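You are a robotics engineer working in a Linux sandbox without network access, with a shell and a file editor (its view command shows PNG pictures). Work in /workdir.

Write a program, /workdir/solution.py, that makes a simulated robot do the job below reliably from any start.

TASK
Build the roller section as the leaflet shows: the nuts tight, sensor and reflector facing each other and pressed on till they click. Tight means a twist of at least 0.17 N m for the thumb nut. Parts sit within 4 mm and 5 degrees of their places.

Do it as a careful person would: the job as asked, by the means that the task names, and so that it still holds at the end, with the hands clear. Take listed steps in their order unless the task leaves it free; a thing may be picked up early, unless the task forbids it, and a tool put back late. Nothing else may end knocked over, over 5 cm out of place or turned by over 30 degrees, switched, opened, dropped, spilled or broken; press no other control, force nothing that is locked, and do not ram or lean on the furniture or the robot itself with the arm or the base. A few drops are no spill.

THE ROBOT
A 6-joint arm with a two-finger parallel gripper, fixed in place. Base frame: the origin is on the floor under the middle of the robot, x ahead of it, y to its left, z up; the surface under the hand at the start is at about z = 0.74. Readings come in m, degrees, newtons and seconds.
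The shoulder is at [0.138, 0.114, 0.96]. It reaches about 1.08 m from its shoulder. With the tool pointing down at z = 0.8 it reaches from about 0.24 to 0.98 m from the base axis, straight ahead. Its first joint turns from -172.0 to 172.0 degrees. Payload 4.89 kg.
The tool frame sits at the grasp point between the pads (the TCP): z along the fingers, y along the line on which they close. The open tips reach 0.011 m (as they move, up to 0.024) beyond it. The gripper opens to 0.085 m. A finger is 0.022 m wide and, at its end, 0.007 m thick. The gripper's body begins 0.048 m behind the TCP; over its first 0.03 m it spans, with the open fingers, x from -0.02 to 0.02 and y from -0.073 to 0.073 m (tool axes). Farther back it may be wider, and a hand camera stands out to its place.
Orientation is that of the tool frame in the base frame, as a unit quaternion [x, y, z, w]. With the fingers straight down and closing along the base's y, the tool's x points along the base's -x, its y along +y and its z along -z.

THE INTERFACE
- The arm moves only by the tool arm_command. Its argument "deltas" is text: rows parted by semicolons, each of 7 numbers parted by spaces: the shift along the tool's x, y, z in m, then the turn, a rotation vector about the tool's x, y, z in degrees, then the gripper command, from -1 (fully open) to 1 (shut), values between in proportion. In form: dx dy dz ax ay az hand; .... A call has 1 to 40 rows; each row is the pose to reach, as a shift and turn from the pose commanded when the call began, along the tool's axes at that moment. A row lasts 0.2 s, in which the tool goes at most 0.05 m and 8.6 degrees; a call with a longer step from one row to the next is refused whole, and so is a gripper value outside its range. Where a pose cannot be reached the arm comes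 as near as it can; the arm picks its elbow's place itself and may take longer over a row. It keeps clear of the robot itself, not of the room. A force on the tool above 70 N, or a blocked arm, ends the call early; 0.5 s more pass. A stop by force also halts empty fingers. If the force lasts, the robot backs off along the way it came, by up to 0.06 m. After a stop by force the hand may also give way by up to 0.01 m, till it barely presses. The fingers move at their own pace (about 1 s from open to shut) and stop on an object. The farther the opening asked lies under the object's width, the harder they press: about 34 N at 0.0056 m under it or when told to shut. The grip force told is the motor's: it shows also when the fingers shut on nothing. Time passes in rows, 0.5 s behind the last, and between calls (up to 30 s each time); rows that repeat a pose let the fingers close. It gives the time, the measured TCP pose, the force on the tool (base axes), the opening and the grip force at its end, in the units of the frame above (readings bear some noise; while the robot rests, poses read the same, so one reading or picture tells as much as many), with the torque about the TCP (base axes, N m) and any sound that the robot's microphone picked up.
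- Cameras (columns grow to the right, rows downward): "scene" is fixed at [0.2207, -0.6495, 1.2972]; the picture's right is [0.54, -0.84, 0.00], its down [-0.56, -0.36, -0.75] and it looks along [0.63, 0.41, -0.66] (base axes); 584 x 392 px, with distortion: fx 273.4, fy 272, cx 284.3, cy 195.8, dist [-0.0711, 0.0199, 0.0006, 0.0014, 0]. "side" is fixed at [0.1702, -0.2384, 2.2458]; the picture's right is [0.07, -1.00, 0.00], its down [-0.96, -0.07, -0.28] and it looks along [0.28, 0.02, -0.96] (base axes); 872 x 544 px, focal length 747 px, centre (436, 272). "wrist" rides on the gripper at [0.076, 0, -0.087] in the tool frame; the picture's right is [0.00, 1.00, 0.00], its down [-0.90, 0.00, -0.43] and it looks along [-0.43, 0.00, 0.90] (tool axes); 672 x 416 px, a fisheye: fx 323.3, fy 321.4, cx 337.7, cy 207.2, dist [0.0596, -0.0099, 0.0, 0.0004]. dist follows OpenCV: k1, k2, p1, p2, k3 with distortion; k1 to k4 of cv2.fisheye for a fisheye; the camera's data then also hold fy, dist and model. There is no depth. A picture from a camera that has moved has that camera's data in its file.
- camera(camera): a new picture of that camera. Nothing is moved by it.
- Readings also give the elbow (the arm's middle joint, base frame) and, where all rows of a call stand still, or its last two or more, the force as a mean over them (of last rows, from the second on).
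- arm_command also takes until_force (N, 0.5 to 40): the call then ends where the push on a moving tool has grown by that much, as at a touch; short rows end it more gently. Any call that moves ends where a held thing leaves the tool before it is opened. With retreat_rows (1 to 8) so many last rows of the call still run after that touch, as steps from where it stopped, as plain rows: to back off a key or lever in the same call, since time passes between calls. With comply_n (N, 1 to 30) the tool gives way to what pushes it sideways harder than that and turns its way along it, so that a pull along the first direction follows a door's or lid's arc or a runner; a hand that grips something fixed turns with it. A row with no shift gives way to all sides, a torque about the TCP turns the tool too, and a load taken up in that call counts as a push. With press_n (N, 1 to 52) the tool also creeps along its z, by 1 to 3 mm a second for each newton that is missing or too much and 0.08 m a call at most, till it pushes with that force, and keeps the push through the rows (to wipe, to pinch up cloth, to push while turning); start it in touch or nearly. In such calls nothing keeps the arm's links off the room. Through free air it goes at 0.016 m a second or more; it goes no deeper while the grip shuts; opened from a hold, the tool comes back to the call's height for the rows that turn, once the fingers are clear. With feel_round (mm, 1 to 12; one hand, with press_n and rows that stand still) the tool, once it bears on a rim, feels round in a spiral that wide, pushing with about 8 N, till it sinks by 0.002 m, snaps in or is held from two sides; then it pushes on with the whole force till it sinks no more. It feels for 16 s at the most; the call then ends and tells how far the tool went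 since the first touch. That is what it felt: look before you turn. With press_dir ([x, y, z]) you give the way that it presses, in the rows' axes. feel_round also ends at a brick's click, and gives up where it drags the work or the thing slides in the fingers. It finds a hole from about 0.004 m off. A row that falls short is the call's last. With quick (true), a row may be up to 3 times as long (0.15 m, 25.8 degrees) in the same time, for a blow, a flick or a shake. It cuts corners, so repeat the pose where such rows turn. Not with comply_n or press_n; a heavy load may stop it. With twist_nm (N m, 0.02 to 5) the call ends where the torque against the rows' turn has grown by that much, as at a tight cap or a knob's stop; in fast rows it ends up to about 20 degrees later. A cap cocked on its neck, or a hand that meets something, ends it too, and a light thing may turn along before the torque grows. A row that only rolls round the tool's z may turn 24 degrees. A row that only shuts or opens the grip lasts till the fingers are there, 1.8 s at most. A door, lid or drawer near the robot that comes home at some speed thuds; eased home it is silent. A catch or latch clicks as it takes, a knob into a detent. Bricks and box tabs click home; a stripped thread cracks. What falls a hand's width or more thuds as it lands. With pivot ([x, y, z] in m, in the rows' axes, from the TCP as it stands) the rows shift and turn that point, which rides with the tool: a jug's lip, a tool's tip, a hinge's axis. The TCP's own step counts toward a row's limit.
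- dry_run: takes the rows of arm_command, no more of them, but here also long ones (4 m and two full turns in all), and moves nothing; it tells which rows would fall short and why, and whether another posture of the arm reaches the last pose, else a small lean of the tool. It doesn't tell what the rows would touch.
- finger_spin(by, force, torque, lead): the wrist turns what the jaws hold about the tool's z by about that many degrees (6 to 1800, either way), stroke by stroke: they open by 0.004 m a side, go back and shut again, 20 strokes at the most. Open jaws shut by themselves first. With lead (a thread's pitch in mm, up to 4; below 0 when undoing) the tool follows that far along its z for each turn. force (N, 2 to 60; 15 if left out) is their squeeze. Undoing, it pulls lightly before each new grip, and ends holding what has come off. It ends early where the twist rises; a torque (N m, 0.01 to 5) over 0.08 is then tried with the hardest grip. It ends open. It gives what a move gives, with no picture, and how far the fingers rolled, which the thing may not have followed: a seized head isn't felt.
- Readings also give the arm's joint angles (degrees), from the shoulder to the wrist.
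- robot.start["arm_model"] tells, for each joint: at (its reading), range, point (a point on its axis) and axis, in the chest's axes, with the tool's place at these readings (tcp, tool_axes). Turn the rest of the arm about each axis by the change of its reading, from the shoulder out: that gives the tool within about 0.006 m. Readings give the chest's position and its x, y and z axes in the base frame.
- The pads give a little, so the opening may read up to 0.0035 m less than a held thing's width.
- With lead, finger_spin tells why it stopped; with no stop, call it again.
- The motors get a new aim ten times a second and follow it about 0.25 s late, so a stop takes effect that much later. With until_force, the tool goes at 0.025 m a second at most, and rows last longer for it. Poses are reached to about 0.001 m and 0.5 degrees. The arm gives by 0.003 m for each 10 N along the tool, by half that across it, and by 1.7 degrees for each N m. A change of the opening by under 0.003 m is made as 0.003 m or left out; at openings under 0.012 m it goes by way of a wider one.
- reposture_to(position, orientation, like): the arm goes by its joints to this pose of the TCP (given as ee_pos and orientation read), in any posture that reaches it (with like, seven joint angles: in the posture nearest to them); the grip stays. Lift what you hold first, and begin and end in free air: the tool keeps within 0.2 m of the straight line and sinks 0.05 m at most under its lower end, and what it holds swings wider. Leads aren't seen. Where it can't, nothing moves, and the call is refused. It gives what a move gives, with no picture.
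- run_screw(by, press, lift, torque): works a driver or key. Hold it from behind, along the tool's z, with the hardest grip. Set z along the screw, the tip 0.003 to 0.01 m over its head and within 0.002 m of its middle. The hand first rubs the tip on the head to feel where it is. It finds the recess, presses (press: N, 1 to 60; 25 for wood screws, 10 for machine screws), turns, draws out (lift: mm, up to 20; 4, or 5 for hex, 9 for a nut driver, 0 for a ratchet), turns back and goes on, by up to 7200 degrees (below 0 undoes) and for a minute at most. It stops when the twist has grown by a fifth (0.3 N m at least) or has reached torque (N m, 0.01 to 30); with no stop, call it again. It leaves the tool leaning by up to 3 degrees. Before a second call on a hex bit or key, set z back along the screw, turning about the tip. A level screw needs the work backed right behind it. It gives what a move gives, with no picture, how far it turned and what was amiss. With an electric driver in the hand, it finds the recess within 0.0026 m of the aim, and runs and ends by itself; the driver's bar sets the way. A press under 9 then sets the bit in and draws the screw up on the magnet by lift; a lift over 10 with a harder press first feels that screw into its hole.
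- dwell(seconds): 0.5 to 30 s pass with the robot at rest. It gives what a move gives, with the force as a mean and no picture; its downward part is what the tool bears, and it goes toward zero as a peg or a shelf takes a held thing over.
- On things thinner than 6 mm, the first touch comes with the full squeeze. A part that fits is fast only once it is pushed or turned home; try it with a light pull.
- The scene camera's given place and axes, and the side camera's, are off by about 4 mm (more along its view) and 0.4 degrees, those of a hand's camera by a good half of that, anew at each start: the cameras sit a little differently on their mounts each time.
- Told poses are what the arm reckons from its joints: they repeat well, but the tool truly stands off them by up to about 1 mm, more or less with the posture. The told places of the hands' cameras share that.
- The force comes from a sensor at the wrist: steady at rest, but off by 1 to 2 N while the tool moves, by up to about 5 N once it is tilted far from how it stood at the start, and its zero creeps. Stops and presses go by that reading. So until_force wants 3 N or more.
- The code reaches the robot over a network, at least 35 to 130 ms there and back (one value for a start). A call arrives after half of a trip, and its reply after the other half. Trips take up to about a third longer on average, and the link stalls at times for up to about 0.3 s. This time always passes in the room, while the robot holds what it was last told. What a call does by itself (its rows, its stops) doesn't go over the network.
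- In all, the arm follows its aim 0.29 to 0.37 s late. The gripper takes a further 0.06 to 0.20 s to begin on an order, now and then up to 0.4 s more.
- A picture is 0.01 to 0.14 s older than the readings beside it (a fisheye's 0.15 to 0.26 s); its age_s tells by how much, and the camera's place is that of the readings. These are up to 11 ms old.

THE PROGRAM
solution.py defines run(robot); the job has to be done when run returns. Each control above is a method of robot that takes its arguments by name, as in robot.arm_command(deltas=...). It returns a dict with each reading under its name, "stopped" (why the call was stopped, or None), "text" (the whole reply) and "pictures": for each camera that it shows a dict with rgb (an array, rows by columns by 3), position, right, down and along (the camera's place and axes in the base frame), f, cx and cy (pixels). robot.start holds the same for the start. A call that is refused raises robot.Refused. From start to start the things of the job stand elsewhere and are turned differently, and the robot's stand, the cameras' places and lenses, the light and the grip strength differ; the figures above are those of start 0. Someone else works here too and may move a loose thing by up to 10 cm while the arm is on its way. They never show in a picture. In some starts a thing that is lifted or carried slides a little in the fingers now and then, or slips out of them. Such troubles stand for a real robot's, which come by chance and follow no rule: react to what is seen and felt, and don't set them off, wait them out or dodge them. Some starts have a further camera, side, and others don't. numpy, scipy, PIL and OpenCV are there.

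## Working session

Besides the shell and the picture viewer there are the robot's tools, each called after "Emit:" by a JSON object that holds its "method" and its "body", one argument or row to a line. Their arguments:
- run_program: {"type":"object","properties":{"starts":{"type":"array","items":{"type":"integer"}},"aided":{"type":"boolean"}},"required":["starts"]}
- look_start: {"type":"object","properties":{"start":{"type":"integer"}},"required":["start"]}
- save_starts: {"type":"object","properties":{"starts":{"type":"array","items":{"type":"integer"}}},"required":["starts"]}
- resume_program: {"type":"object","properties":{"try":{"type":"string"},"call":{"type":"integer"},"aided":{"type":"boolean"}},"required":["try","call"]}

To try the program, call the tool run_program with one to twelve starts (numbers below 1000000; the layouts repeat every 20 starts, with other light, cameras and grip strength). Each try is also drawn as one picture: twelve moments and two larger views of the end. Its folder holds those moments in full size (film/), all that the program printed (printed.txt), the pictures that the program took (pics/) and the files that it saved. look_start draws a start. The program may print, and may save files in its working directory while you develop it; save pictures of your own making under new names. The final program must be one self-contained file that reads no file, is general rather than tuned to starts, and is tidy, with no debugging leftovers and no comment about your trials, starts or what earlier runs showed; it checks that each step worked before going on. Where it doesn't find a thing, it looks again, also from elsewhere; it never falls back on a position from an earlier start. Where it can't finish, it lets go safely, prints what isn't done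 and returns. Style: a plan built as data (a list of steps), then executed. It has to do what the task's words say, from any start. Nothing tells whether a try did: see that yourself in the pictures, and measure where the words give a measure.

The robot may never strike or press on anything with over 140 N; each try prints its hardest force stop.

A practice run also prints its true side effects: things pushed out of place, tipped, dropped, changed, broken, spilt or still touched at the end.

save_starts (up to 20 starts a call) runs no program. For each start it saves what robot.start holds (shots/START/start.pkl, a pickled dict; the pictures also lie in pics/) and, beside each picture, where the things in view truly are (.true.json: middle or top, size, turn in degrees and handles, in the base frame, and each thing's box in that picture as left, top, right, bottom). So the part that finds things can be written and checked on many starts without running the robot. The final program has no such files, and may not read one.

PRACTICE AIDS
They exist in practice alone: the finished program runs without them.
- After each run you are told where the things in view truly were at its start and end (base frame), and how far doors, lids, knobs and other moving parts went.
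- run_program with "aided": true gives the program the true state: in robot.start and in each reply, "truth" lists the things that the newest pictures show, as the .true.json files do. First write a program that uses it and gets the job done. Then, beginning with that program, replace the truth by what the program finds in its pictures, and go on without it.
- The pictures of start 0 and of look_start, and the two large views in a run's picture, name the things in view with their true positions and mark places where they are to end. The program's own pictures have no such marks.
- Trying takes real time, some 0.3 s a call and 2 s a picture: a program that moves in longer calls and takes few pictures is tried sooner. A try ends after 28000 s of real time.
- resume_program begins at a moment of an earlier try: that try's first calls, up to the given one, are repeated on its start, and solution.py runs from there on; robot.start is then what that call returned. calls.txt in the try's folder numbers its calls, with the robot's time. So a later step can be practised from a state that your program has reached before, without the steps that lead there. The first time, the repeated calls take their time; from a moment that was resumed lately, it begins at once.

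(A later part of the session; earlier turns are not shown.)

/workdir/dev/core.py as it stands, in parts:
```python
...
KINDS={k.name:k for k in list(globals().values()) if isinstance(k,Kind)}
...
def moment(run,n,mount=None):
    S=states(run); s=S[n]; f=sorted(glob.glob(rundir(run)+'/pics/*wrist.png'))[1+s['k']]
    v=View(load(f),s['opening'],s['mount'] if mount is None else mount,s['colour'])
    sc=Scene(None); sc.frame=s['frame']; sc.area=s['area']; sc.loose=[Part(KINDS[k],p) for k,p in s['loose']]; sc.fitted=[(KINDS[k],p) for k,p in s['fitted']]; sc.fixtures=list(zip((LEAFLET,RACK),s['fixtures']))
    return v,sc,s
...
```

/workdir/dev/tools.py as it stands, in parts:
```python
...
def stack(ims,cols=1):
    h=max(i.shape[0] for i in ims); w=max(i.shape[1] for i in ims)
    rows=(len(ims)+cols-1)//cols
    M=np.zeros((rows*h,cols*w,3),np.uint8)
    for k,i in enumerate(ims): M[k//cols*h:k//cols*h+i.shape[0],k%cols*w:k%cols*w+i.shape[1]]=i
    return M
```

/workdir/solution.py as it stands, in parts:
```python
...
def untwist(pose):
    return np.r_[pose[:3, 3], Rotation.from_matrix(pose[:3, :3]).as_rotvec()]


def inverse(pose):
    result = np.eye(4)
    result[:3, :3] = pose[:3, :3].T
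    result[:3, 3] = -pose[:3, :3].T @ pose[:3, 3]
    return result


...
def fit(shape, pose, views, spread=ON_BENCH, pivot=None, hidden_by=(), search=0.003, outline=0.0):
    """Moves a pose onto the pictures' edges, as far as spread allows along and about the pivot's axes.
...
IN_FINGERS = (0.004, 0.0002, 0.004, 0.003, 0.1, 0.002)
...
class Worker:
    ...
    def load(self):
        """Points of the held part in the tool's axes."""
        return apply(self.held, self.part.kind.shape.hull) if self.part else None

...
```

View /workdir/start0/pics/000_side.png

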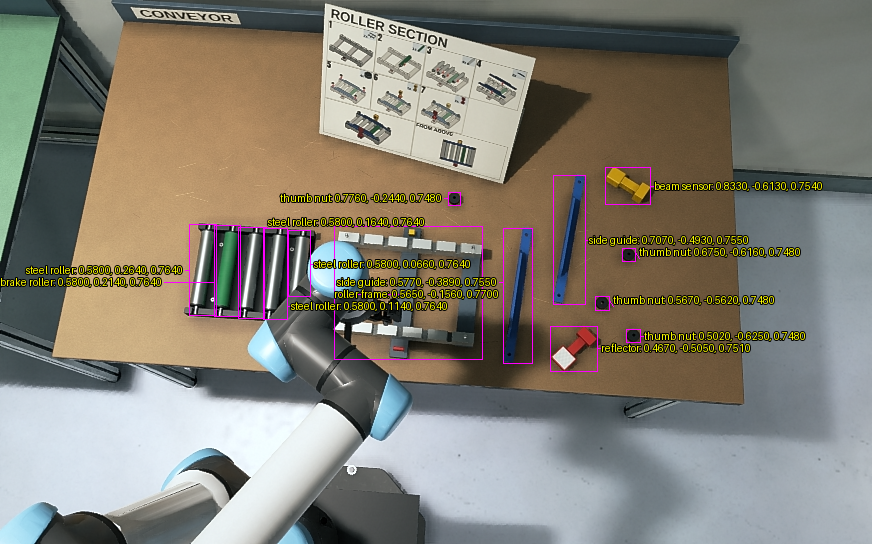

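```bash
cd /workdir; export OMP_NUM_THREADS=1; cat > dev/t_held.py <<'E'
from core import *
for n in (32,50,78,93,106,130,148):
    v,sc,s=moment('010',n); k=KINDS[s['part']]
    for spread in (IN_FINGERS,(0.004,0.001,0.004,0.003,0.1,0.002),(0.004,0.001,0.004,0.01,0.1,0.01),(0.004,0.001,0.002,0.01,0.01,0.01)):
      for search in (0,0.002):
        r=fit(k.shape,s['tool']@s['held'],[v],spread,s['tool'],search=search)
        print(n,k.name,spread,search,untwist(inverse(s['tool'])@r.pose@inverse(s['held']))*1e3,round(r.support,2),r.count)
E
cd dev; python3 t_held.py; python3 - <<'E'
import pickle
L=pickle.load(open('/workdir/runs/010_start0/log.pkl','rb'))
print(L[61][3]); print(L[156][3].keys())
E
cat ../runs/010*/calls.txt | tail -3; ls -la --time-style=full-iso ../runs/010*/sk_023* ../runs/010*/sk_148* ../runs/010*/log.pkl ../runs/010*/solution.py
```

```text
32 brake roller (0.004, 0.0002, 0.004, 0.003, 0.1, 0.002) 0 [-0.3138  0.5637 -0.5128 -1.4474 30.6949  0.4826] 0.35 260
32 brake roller (0.004, 0.0002, 0.004, 0.003, 0.1, 0.002) 0.002 [-0.2138  0.6384 -0.3456 -1.5909 32.865   1.7348] 0.37 259
32 brake roller (0.004, 0.001, 0.004, 0.003, 0.1, 0.002) 0 [-0.2654  1.1486  0.1868 -0.1163  6.5435  0.3561] 0.61 193
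32 brake roller (0.004, 0.001, 0.004, 0.003, 0.1, 0.002) 0.002 [-0.2533  1.1805 -0.1053 -0.1174  9.9664  0.4358] 0.58 193
32 brake roller (0.004, 0.001, 0.004, 0.01, 0.1, 0.01) 0 [-0.307   0.9733 -0.7247 -1.1149 13.5311  1.278 ] 0.5 247
32 brake roller (0.004, 0.001, 0.004, 0.01, 0.1, 0.01) 0.002 [-0.2515  1.1535 -0.0631 -1.3254 11.0422  0.9949] 0.59 193
32 brake roller (0.004, 0.001, 0.002, 0.01, 0.01, 0.01) 0 [-0.2617  1.135   0.1459 -1.3098  1.2014  0.5091] 0.62 189
32 brake roller (0.004, 0.001, 0.002, 0.01, 0.01, 0.01) 0.002 [-0.2578  1.1389  0.0882 -1.3137  1.9162  0.5825] 0.61 189
50 steel roller (0.004, 0.0002, 0.004, 0.003, 0.1, 0.002) 0 [ 0.0979  0.4128 -0.1782 -1.0503 20.1581  0.9656] 0.46 255
50 steel roller (0.004, 0.0002, 0.004, 0.003, 0.1, 0.002) 0.002 [ 0.1105  0.4261 -0.3032 -1.0888 16.6843  0.9286] 0.46 250
50 steel roller (0.004, 0.001, 0.004, 0.003, 0.1, 0.002) 0 [ 0.1603  0.8     0.3249 -0.0849  3.9815 -0.3537] 0.58 194
50 steel roller (0.004, 0.001, 0.004, 0.003, 0.1, 0.002) 0.002 [ 0.166   0.8061  0.2906 -0.0857  4.2557 -0.3563] 0.58 193
50 steel roller (0.004, 0.001, 0.004, 0.01, 0.1, 0.01) 0 [ 0.1397  0.6757 -0.5096 -0.7821  6.5765 -0.3037] 0.48 248
50 steel roller (0.004, 0.001, 0.004, 0.01, 0.1, 0.01) 0.002 [ 0.1399  0.7023 -0.5908 -0.8102  7.1196 -0.1769] 0.47 246
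50 steel roller (0.004, 0.001, 0.002, 0.01, 0.01, 0.01) 0 [ 0.1617  0.8073  0.2012 -0.9324  0.9138 -0.7851] 0.58 194
50 steel roller (0.004, 0.001, 0.002, 0.01, 0.01, 0.01) 0.002 [ 0.1786  0.8118  0.1754 -0.9371  0.9638 -0.805 ] 0.58 192
78 steel roller (0.004, 0.0002, 0.004, 0.003, 0.1, 0.002) 0 [-0.2285  0.4197 -0.2696 -1.0654 22.3727  0.9601] 0.44 254
78 steel roller (0.004, 0.0002, 0.004, 0.003, 0.1, 0.002) 0.002 [-0.2198  0.456  -0.4824 -1.157  21.5434  1.1259] 0.44 252
78 steel roller (0.004, 0.001, 0.004, 0.003, 0.1, 0.002) 0 [-0.2418  0.7225 -0.8269 -0.0733 11.1103  0.1475] 0.45 246
78 steel roller (0.004, 0.001, 0.004, 0.003, 0.1, 0.002) 0.002 [-0.2497  0.7788 -1.2956 -0.0795 13.2583  0.09  ] 0.47 244
78 steel roller (0.004, 0.001, 0.004, 0.01, 0.1, 0.01) 0 [-0.2311  0.7028 -0.9048 -0.8093 10.9785  0.1927] 0.45 248
78 steel roller (0.004, 0.001, 0.004, 0.01, 0.1, 0.01) 0.002 [-0.2567  0.7524 -1.1658 -0.8651 13.9988  0.4777] 0.47 244
78 steel roller (0.004, 0.001, 0.002, 0.01, 0.01, 0.01) 0 [-0.2145  0.7265 -0.5702 -0.8385  1.0618  0.7083] 0.48 243
78 steel roller (0.004, 0.001, 0.002, 0.01, 0.01, 0.01) 0.002 [-0.2168  0.7554 -0.5666 -0.8717  0.7253  0.8914] 0.48 242
93 steel roller (0.004, 0.0002, 0.004, 0.003, 0.1, 0.002) 0 [-0.188   0.3335 -0.64   -0.855  15.6818  0.6086] 0.46 252
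93 steel roller (0.004, 0.0002, 0.004, 0.003, 0.1, 0.002) 0.002 [ 0.0392  0.3016 -0.2737 -0.7428 29.4581  1.2627] 0.42 253
93 steel roller (0.004, 0.001, 0.004, 0.003, 0.1, 0.002) 0 [-0.1905  0.5311 -0.911  -0.0575  7.7522 -0.2649] 0.46 244
93 steel roller (0.004, 0.001, 0.004, 0.003, 0.1, 0.002) 0.002 [-0.1073  0.557  -1.3033 -0.0626 13.3133 -0.3202] 0.44 246
93 steel roller (0.004, 0.001, 0.004, 0.01, 0.1, 0.01) 0 [-0.1817  0.5206 -0.9723 -0.6052  9.0495 -0.7236] 0.47 243
93 steel roller (0.004, 0.001, 0.004, 0.01, 0.1, 0.01) 0.002 [-0.1089  0.5661 -1.4031 -0.6579 12.2911 -0.7224] 0.45 246
93 steel roller (0.004, 0.001, 0.002, 0.01, 0.01, 0.01) 0 [-0.1763  0.5597 -0.7155 -0.6463  0.4444 -0.3264] 0.49 242
93 steel roller (0.004, 0.001, 0.002, 0.01, 0.01, 0.01) 0.002 [-0.1147  0.5824 -0.851  -0.6717  0.1477 -0.2981] 0.48 239
106 side guide (0.004, 0.0002, 0.004, 0.003, 0.1, 0.002) 0 [ 1.7251 -0.0384  0.3075  0.2622 14.5595  0.3512] 0.76 169
106 side guide (0.004, 0.0002, 0.004, 0.003, 0.1, 0.002) 0.002 [ 1.7214 -0.0379  0.3095  0.2635 14.4699  0.349 ] 0.76 170
106 side guide (0.004, 0.001, 0.004, 0.003, 0.1, 0.002) 0 [ 1.7235 -0.0549  0.3742  0.1611 15.4081  0.5167] 0.76 170
106 side guide (0.004, 0.001, 0.004, 0.003, 0.1, 0.002) 0.002 [ 1.7036 -0.0541  0.3675  0.1645 15.3445  0.5079] 0.76 170
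106 side guide (0.004, 0.001, 0.004, 0.01, 0.1, 0.01) 0 [ 1.3771 -0.1274  0.7215  0.7144 19.2673  1.8415] 0.78 169
106 side guide (0.004, 0.001, 0.004, 0.01, 0.1, 0.01) 0.002 [ 1.362  -0.1291  0.7309  0.7031 19.5096  1.8656] 0.78 169
106 side guide (0.004, 0.001, 0.002, 0.01, 0.01, 0.01) 0 [ 1.9896 -0.0857 -0.12    1.0711  1.4924  1.281 ] 0.76 170
106 side guide (0.004, 0.001, 0.002, 0.01, 0.01, 0.01) 0.002 [ 1.9916 -0.0842 -0.1145  1.0747  1.502   1.2619] 0.76 170
130 side guide (0.004, 0.0002, 0.004, 0.003, 0.1, 0.002) 0 [ 0.3132  0.5198 -0.8355 -1.1428  5.4082  2.1495] 0.74 171
130 side guide (0.004, 0.0002, 0.004, 0.003, 0.1, 0.002) 0.002 [ 0.313   0.5197 -0.8412 -1.1401  5.366   2.1467] 0.74 171
130 side guide (0.004, 0.001, 0.004, 0.003, 0.1, 0.002) 0 [ 0.3546  0.7584 -1.3536  0.3661  0.9592 -0.1608] 0.83 171
130 side guide (0.004, 0.001, 0.004, 0.003, 0.1, 0.002) 0.002 [ 0.3536  0.7598 -1.3507  0.3976  1.0008 -0.1527] 0.83 171
130 side guide (0.004, 0.001, 0.004, 0.01, 0.1, 0.01) 0 [ 0.3687  0.7936 -1.173   2.0221  1.1839 -0.267 ] 0.83 171
130 side guide (0.004, 0.001, 0.004, 0.01, 0.1, 0.01) 0.002 [ 0.3683  0.7936 -1.1671  2.0104  1.281  -0.2744] 0.83 171
130 side guide (0.004, 0.001, 0.002, 0.01, 0.01, 0.01) 0 [ 0.3991  0.7935 -0.9365  2.7349  1.1747 -0.1348] 0.83 171
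130 side guide (0.004, 0.001, 0.002, 0.01, 0.01, 0.01) 0.002 [ 0.3989  0.7954 -0.9292  2.7833  1.1606 -0.1428] 0.83 172
148 thumb nut (0.004, 0.0002, 0.004, 0.003, 0.1, 0.002) 0 [-0.5343  0.0801  0.8191 -0.2386  3.6056  0.0002] 0.49 73
148 thumb nut (0.004, 0.0002, 0.004, 0.003, 0.1, 0.002) 0.002 [-0.5597  0.081   0.8396 -0.2419  3.9974  0.0002] 0.49 73
148 thumb nut (0.004, 0.001, 0.004, 0.003, 0.1, 0.002) 0 [ 0.081   0.5805 -0.2125 -0.0791 16.1939  0.0003] 0.53 74
148 thumb nut (0.004, 0.001, 0.004, 0.003, 0.1, 0.002) 0.002 [ 0.066   0.5823 -0.1867 -0.0818 15.8963  0.0003] 0.54 74
148 thumb nut (0.004, 0.001, 0.004, 0.01, 0.1, 0.01) 0 [ 0.0738  0.5761 -0.2002 -0.8968 15.9858  0.0075] 0.54 73
148 thumb nut (0.004, 0.001, 0.004, 0.01, 0.1, 0.01) 0.002 [ 0.0976  0.5767 -0.2396 -0.895  16.6726  0.0076] 0.54 73
148 thumb nut (0.004, 0.001, 0.002, 0.01, 0.01, 0.01) 0 [-0.1214  0.5344  0.307  -0.4186  1.7862  0.0002] 0.52 74
148 thumb nut (0.004, 0.001, 0.002, 0.01, 0.01, 0.01) 0.002 [-0.0917  0.5384  0.2725 -0.44    1.9464  0.0002] 0.52 74
{'stopped': 'stopped in row 7: the held thing left the tool; the commanded pose is now the measured one', 'text': "time_s: 136.9\nee_pos: [0.5801, 0.1161, 0.8163]\norientation: [-0.003, 1.0, -0.004, 0.002]\ncontact_force: [0.3, -0.1, -0.1]\nmean force: [0.02, 0.05, -0.54]\nft_torque: [0.02, 0.08, -0.01]\nopening: 0.0\ngrasp_force: 8.0\njoint angles: [-1.8, 21.9, 0.0, 117.2, 139.3, 90.4, -2.1]\nelbow: [0.219, 0.0021, 1.3541]\njoints allow a turn about the tool's z of: [170.0, -170.0]\nchest position: [0.0001, -0.0001, 0.9601]\nchest axes: [[1.0, 0.0, 0.0], [0.0, 1.0, 0.0], [0.0, 0.0, 1.0]]\nstopped in row 7: the held thing left the tool; the commanded pose is now the measured one", 'time_s': 136.9, 'ee_pos': [0.5801, 0.1161, 0.8163], 'orientation':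 [-0.003, 1.0, -0.004, 0.002], 'contact_force': [0.3, -0.1, -0.1], 'mean force': [0.02, 0.05, -0.54], 'ft_torque': [0.02, 0.08, -0.01], 'opening': 0.0, 'grasp_force': 8.0, 'joint angles': [-1.8, 21.9, 0.0, 117.2, 139.3, 90.4, -2.1], 'elbow': [0.219, 0.0021, 1.3541], "joints allow a turn about the tool's z of": [170.0, -170.0], 'chest position': [0.0001, -0.0001, 0.9601], 'chest axes': [[1.0, 0.0, 0.0], [0.0, 1.0, 0.0], [0.0, 0.0, 1.0]], 'stopped in row 7': 'the held thing left the tool; the commanded pose is now the measured one', 'truth': [{'name': 'roller frame', 'centre': [0.565, -0.156, 0.77], 'size': [0.296, 0.28, 0.061], 'yaw': -92.0, 'tilt': 0, 'foot_top_z': [0.74, 0.801]}, {'name': 'steel roller', 'centre': [0.58, 0.264, 0.764], 'size': [0.03, 0.03, 0.194], 'yaw': -90.0, 'tilt': 90, 'foot_top_z': [0.745, 0.782]}, {'name': 'steel roller', 'centre': [0.58, 0.116, 0.764], 'size': [0.03, 0.03, 0.194], 'yaw': -90.0, 'tilt': 90, 'foot_top_z': [0.745, 0.782]}, {'name': 'steel roller', 'centre': [0.568, -0.056, 0.779], 'size': [0.03, 0.03, 0.194], 'yaw': -92.0, 'tilt': 90, 'foot_top_z': [0.76, 0.797]}, {'name': 'brake roller', 'centre': [0.564, -0.207, 0.779], 'size': [0.03, 0.03, 0.194], 'yaw': -92.0, 'tilt': 90, 'foot_top_z': [0.76, 0.797]}, {'name': 'steel roller', 'centre': [0.58, 0.164, 0.764], 'size': [0.03, 0.03, 0.194], 'yaw': -90.0, 'tilt': 90, 'foot_top_z': [0.745, 0.782]}, {'name': 'side guide', 'centre': [0.577, -0.389, 0.755], 'size': [0.29, 0.02, 0.03], 'yaw': 174.0, 'tilt': 0, 'foot_top_z': [0.74, 0.77]}, {'name': 'side guide', 'centre': [0.707, -0.493, 0.755], 'size': [0.29, 0.02, 0.03], 'yaw': 171.0, 'tilt': 0, 'foot_top_z': [0.74, 0.77]}, {'name': 'thumb nut', 'centre': [0.567, -0.562, 0.748], 'size': [0.025, 0.025, 0.016], 'yaw': -151.0, 'tilt': 0, 'foot_top_z':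 [0.74, 0.756]}, {'name': 'thumb nut', 'centre': [0.502, -0.625, 0.748], 'size': [0.025, 0.025, 0.016], 'yaw': 27.0, 'tilt': 0, 'foot_top_z': [0.74, 0.756]}, {'name': 'thumb nut', 'centre': [0.776, -0.244, 0.748], 'size': [0.025, 0.025, 0.016], 'yaw': -84.0, 'tilt': 0, 'foot_top_z': [0.74, 0.756]}, {'name': 'thumb nut', 'centre': [0.675, -0.616, 0.748], 'size': [0.025, 0.025, 0.016], 'yaw': 6.0, 'tilt': 0, 'foot_top_z': [0.74, 0.756]}, {'name': 'beam sensor', 'centre': [0.833, -0.613, 0.754], 'size': [0.034, 0.028, 0.09], 'yaw': 148.0, 'tilt': 90, 'foot_top_z': [0.739, 0.768]}, {'name': 'reflector', 'centre': [0.467, -0.505, 0.751], 'size': [0.04, 0.028, 0.092], 'yaw': -134.0, 'tilt': 96, 'foot_top_z': [0.732, 0.77]}]}
dict_keys(['stopped', 'text', 'time_s', 'ee_pos', 'orientation', 'contact_force', 'mean force', 'ft_torque', 'opening', 'grasp_force', 'joint angles', 'elbow', 'chest position', 'chest axes', 'fingers rolled', 'strokes', 'truth'])
162 489.8 s camera
163 502.4 s finger_spin
164 502.5 s camera
-rw-r--r-- 1 agent agent 552402 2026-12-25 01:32:01.903907692 +0000 ../runs/010_start0/log.pkl
-rw-r--r-- 1 agent agent 221868 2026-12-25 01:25:57.035892302 +0000 ../runs/010_start0/sk_023_locate.jpg
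-rw-r--r-- 1 agent agent 234716 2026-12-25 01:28:30.130087577 +0000 ../runs/010_start0/sk_148_frame.jpg
-rw-r--r-- 1 agent agent  60578 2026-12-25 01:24:58.520471972 +0000 ../runs/010_start0/solution.py
```

```bash
cd /workdir; cat dev/leaf.py; ls v | head -80; python3 -c "
import json
print(json.dumps(json.load(open('shots/0/pics/000_side.true.json')))[:2500])"
```

```text
from core import *
ims=[]
for st in range(20):
    L=[t for f in glob.glob(f'/workdir/shots/{st}/pics/*.true.json') for t in json.load(open(f))['things'] if t['name']=='leaflet']
    if L: print(st,L[0]['centre'],L[0]['size'],L[0]['yaw'],L[0]['tilt'],L[0]['foot_top_z'])
    fs=pics(f'005_start{st+20}')
    if L and fs and len(ims)<4:
        t=L[0]; P=flat((*t['centre'][:2],0.74),t['yaw'])
        for f in fs[-2:]:
            ims.append(draw(View(load(f),0.085,np.eye(4)),[(LEAFLET,P)],sc=1))
cv2.imwrite('/workdir/v/a.png',stack(ims,2))
a.png
b.png
leaf0.png
m.png
m2.png
o1.txt
o2.txt
side0.png
side1.png
side2.png
side3.png
side4.png
{"time_s": 0.0, "things": [{"name": "roller frame", "centre": [0.565, -0.156, 0.77], "size": [0.296, 0.28, 0.061], "yaw": -92.0, "tilt": 0, "foot_top_z": [0.74, 0.801], "box": [334, 226, 482, 359]}, {"name": "steel roller", "centre": [0.58, 0.264, 0.764], "size": [0.03, 0.03, 0.194], "yaw": -90.0, "tilt": 90, "foot_top_z": [0.745, 0.782], "box": [189, 224, 216, 315]}, {"name": "steel roller", "centre": [0.58, 0.114, 0.764], "size": [0.03, 0.03, 0.194], "yaw": -90.0, "tilt": 90, "foot_top_z": [0.745, 0.782], "box": [263, 228, 287, 319]}, {"name": "steel roller", "centre": [0.58, 0.066, 0.764], "size": [0.03, 0.03, 0.194], "yaw": -90.0, "tilt": 90, "foot_top_z": [0.745, 0.782], "box": [288, 230, 310, 296]}, {"name": "brake roller", "centre": [0.58, 0.214, 0.764], "size":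 [0.03, 0.03, 0.194], "yaw": -90.0, "tilt": 90, "foot_top_z": [0.745, 0.782], "box": [214, 225, 240, 316]}, {"name": "steel roller", "centre": [0.58, 0.164, 0.764], "size": [0.03, 0.03, 0.194], "yaw": -90.0, "tilt": 90, "foot_top_z": [0.745, 0.782], "box": [238, 227, 264, 318]}, {"name": "side guide", "centre": [0.577, -0.389, 0.755], "size": [0.29, 0.02, 0.03], "yaw": 174.0, "tilt": 0, "foot_top_z": [0.74, 0.77], "box": [503, 228, 532, 363]}, {"name": "side guide", "centre": [0.707, -0.493, 0.755], "size": [0.29, 0.02, 0.03], "yaw": 171.0, "tilt": 0, "foot_top_z": [0.74, 0.77], "box": [553, 175, 585, 304]}, {"name": "thumb nut", "centre": [0.567, -0.562, 0.748], "size": [0.025, 0.025, 0.016], "yaw": -151.0, "tilt": 0, "foot_top_z": [0.74, 0.756], "box": [595, 296, 609, 310]}, {"name": "thumb nut", "centre": [0.502, -0.625, 0.748], "size": [0.025, 0.025, 0.016], "yaw": 27.0, "tilt": 0, "foot_top_z": [0.74, 0.756], "box": [626, 329, 640, 342]}, {"name": "thumb nut", "centre": [0.776, -0.244, 0.748], "size": [0.025, 0.025, 0.016], "yaw": -84.0, "tilt": 0, "foot_top_z": [0.74, 0.756], "box": [448, 192, 460, 205]}, {"name": "thumb nut", "centre": [0.675, -0.616, 0.748], "size": [0.025, 0.025, 0.016], "yaw": 6.0, "tilt": 0, "foot_top_z": [0.74, 0.756], "box": [622, 248, 635, 261]}, {"name": "beam sensor", "centre": [0.833, -0.613, 0.754], "size": [0.034, 0.028, 0.09], "yaw": 148.0, "tilt": 90, "foot_top_z": [0.739, 0.768], "box": [605, 167, 650, 204]}, {"name": "reflector", "centre": [0.467, -0.505, 0.751], "size": [0.04, 0.028, 0.092], "yaw": -134.0, "tilt": 96, "foot_top_z": [0.732, 0.77], "box": [550, 326, 597, 371]}]}
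```

```bash
cd /workdir; for d in runs/005*; do echo $d $(stat -c %y $d/solution.py | cut -c12-19) $(ls -t --time-style=+%T -l $d/pics | sed -n '2p;$p' | awk '{print $6}') $(stat -c %y $d/film.png | cut -c12-19); done; nproc; free -g | head -2
```

```text
runs/005_start21 01:00:45 00:00:00 00:00:00 00:00:00
runs/005_start22 01:01:16 00:00:00 00:00:00 00:00:00
runs/005_start23 01:00:19 00:00:00 00:00:00 00:00:00
runs/005_start24 01:00:21 00:00:00 00:00:00 00:00:00
runs/005_start25 01:00:49 00:00:00 00:00:00 00:00:00
runs/005_start28 01:00:20 00:00:00 00:00:00 00:00:00
runs/005_start29 01:01:13 00:00:00 00:00:00 00:00:00
runs/005_start31 01:01:12 00:00:00 00:00:00 00:00:00
runs/005_start35 01:00:47 00:00:00 00:00:00 00:00:00
runs/005_start37 01:00:50 00:00:00 00:00:00 00:00:00
runs/005_start38 01:01:15 00:00:00 00:00:00 00:00:00
runs/005_start39 01:00:21 00:00:00 00:00:00 00:00:00
2
               total        used        free      shared  buff/cache   available
Mem:               3           0           3           0           0           3
```

View /workdir/v/leaf0.png

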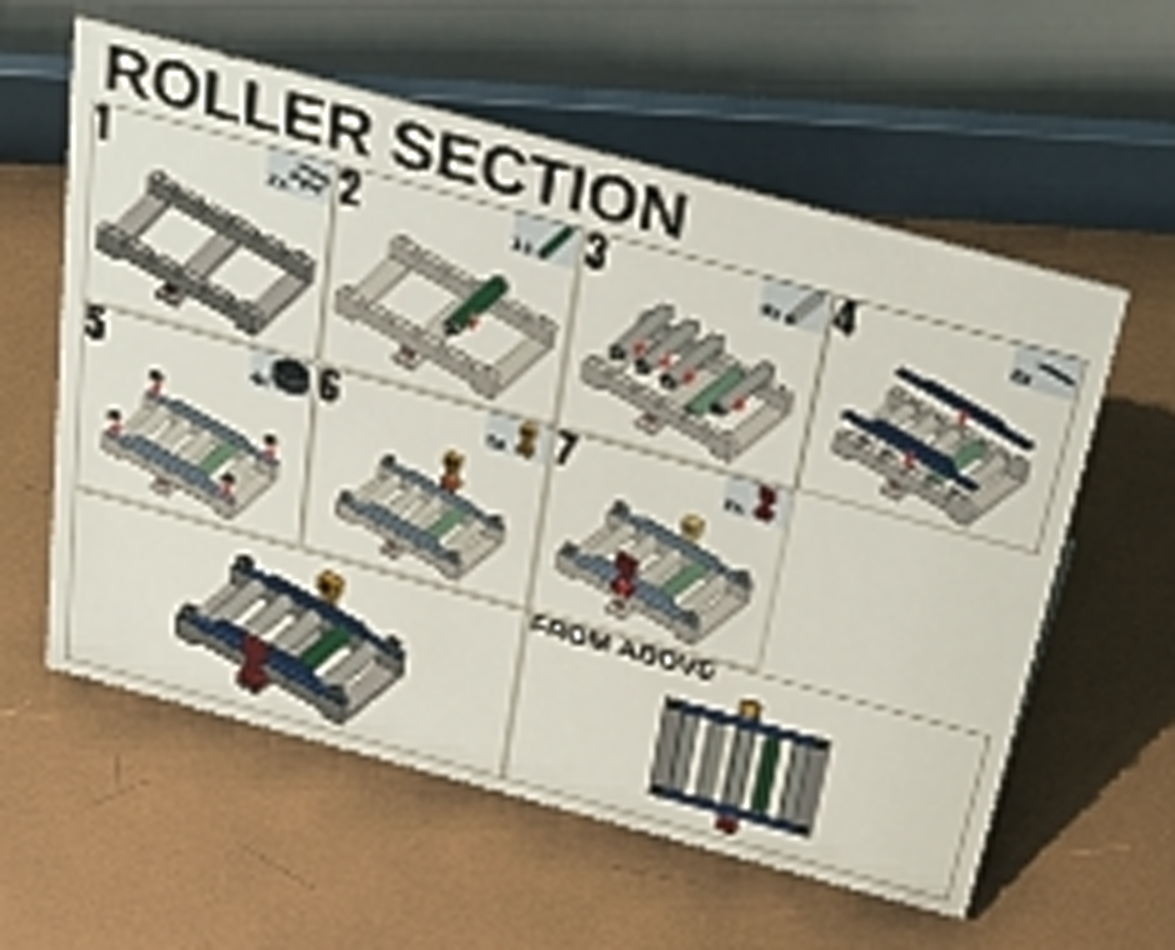

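```bash
cd /workdir/dev; export OMP_NUM_THREADS=1; cat tools.py; for s in $(seq 0 19); do echo -n "$s:$(ls ../shots/$s/pics | grep -c side.png) "; done
```

```text
import json,glob,cv2,numpy as np
from scipy.spatial.transform import Rotation as Rot
def load(f):
    f=f.replace('.png','').replace('.json','')
    d=json.load(open(f+'.json'))
    for k in ('position','right','down','along','dist'):
        if k in d: d[k]=np.array(d[k],float)
    d['rgb']=cv2.imread(f+'.png')[:,:,::-1].copy()
    return d
def pics(run,cam='wrist'):
    return sorted(f for f in glob.glob(f'/workdir/runs/{run}*/pics/*{cam}.png'))
def rz(a): return Rot.from_euler('z', a, degrees=True).as_matrix()
def proj(d,P):
    Q=(P-d['position'])@np.array([d['right'],d['down'],d['along']]).T
    r=np.hypot(Q[...,0],Q[...,1])+1e-12; t=np.arctan2(r,Q[...,2]); k=d['dist']; t2=t*t
    s=t*(1+t2*(k[0]+t2*(k[1]+t2*(k[2]+t2*k[3]))))/r
    return np.stack([d['cx']+d['f']*s*Q[...,0],d['cy']+d['fy']*s*Q[...,1]],-1)
def rect(d,o,ex,ey,xr,yr,res,grid=0.01,gamma=1.0):
    xs=np.arange(xr[0],xr[1],res); ys=np.arange(yr[1],yr[0],-res)
    X,Y=np.meshgrid(xs,ys)
    uv=proj(d,np.array(o)+X[...,None]*ex+Y[...,None]*ey).astype(np.float32)
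    im=cv2.remap(d['rgb'][:,:,::-1],uv[...,0],uv[...,1],cv2.INTER_CUBIC)
    im=(255*(im/255.)**gamma).astype(np.uint8)
    if grid:
        o2=im.copy()
        for x in np.arange(np.ceil(xr[0]/grid),xr[1]/grid)*grid:
            c=int(round((x-xr[0])/res)); cv2.line(o2,(c,0),(c,im.shape[0]),(0,255,0),1); cv2.putText(im,'%d'%round(x*1000),(c+1,10),0,0.33,(255,255,255),1)
        for y in np.arange(np.ceil(yr[0]/grid),yr[1]/grid)*grid:
            c=int(round((yr[1]-y)/res)); cv2.line(o2,(0,c),(im.shape[1],c),(0,255,0),1); cv2.putText(im,'%d'%round(y*1000),(0,c-1),0,0.33,(255,255,255),1)
        im=cv2.addWeighted(im,0.8,o2,0.2,0)
    return im
def stack(ims,cols=1):
    h=max(i.shape[0] for i in ims); w=max(i.shape[1] for i in ims)
    rows=(len(ims)+cols-1)//cols
    M=np.zeros((rows*h,cols*w,3),np.uint8)
    for k,i in enumerate(ims): M[k//cols*h:k//cols*h+i.shape[0],k%cols*w:k%cols*w+i.shape[1]]=i
    return M
0:1 1:1 2:1 3:1 4:1 5:1 6:1 7:1 8:1 9:1 10:1 11:1 12:1 13:1 14:1 15:1 16:1 17:1 18:1 19:1 
```

```bash
cd /workdir/dev; export OMP_NUM_THREADS=1; cat > leaf2.py <<'E'
import cv2,numpy as np
from tools import *
ims=[]
for st in range(20):
    im=cv2.imread(f'/workdir/shots/{st}/pics/000_side.png'); h=cv2.cvtColor(im,cv2.COLOR_BGR2HSV)
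    m=((h[...,1]<75)&(h[...,2]>0.72*np.percentile(h[:260,:,2],99))).astype(np.uint8); m[290:]=0
    m=cv2.morphologyEx(m,cv2.MORPH_OPEN,np.ones((3,3)))
    n,l,s,c=cv2.connectedComponentsWithStats(m)
    ok=[i for i in range(1,n) if 130<s[i,2]<300 and 90<s[i,3]<260]
    if not ok: print(st,'none'); ims.append(cv2.resize(im,(380,300))); continue
    i=max(ok,key=lambda i:s[i,4]); x,y,w,hh=s[i,:4]
    o=cv2.resize(im[y+hh//3:y+hh,x:x+w],(380,260),interpolation=cv2.INTER_CUBIC); cv2.putText(o,str(st),(3,20),0,0.7,(255,0,255),2); ims.append(o)
cv2.imwrite('/workdir/v/a.png',stack(ims,4))
E
python3 leaf2.py
```

```text
4 none
```

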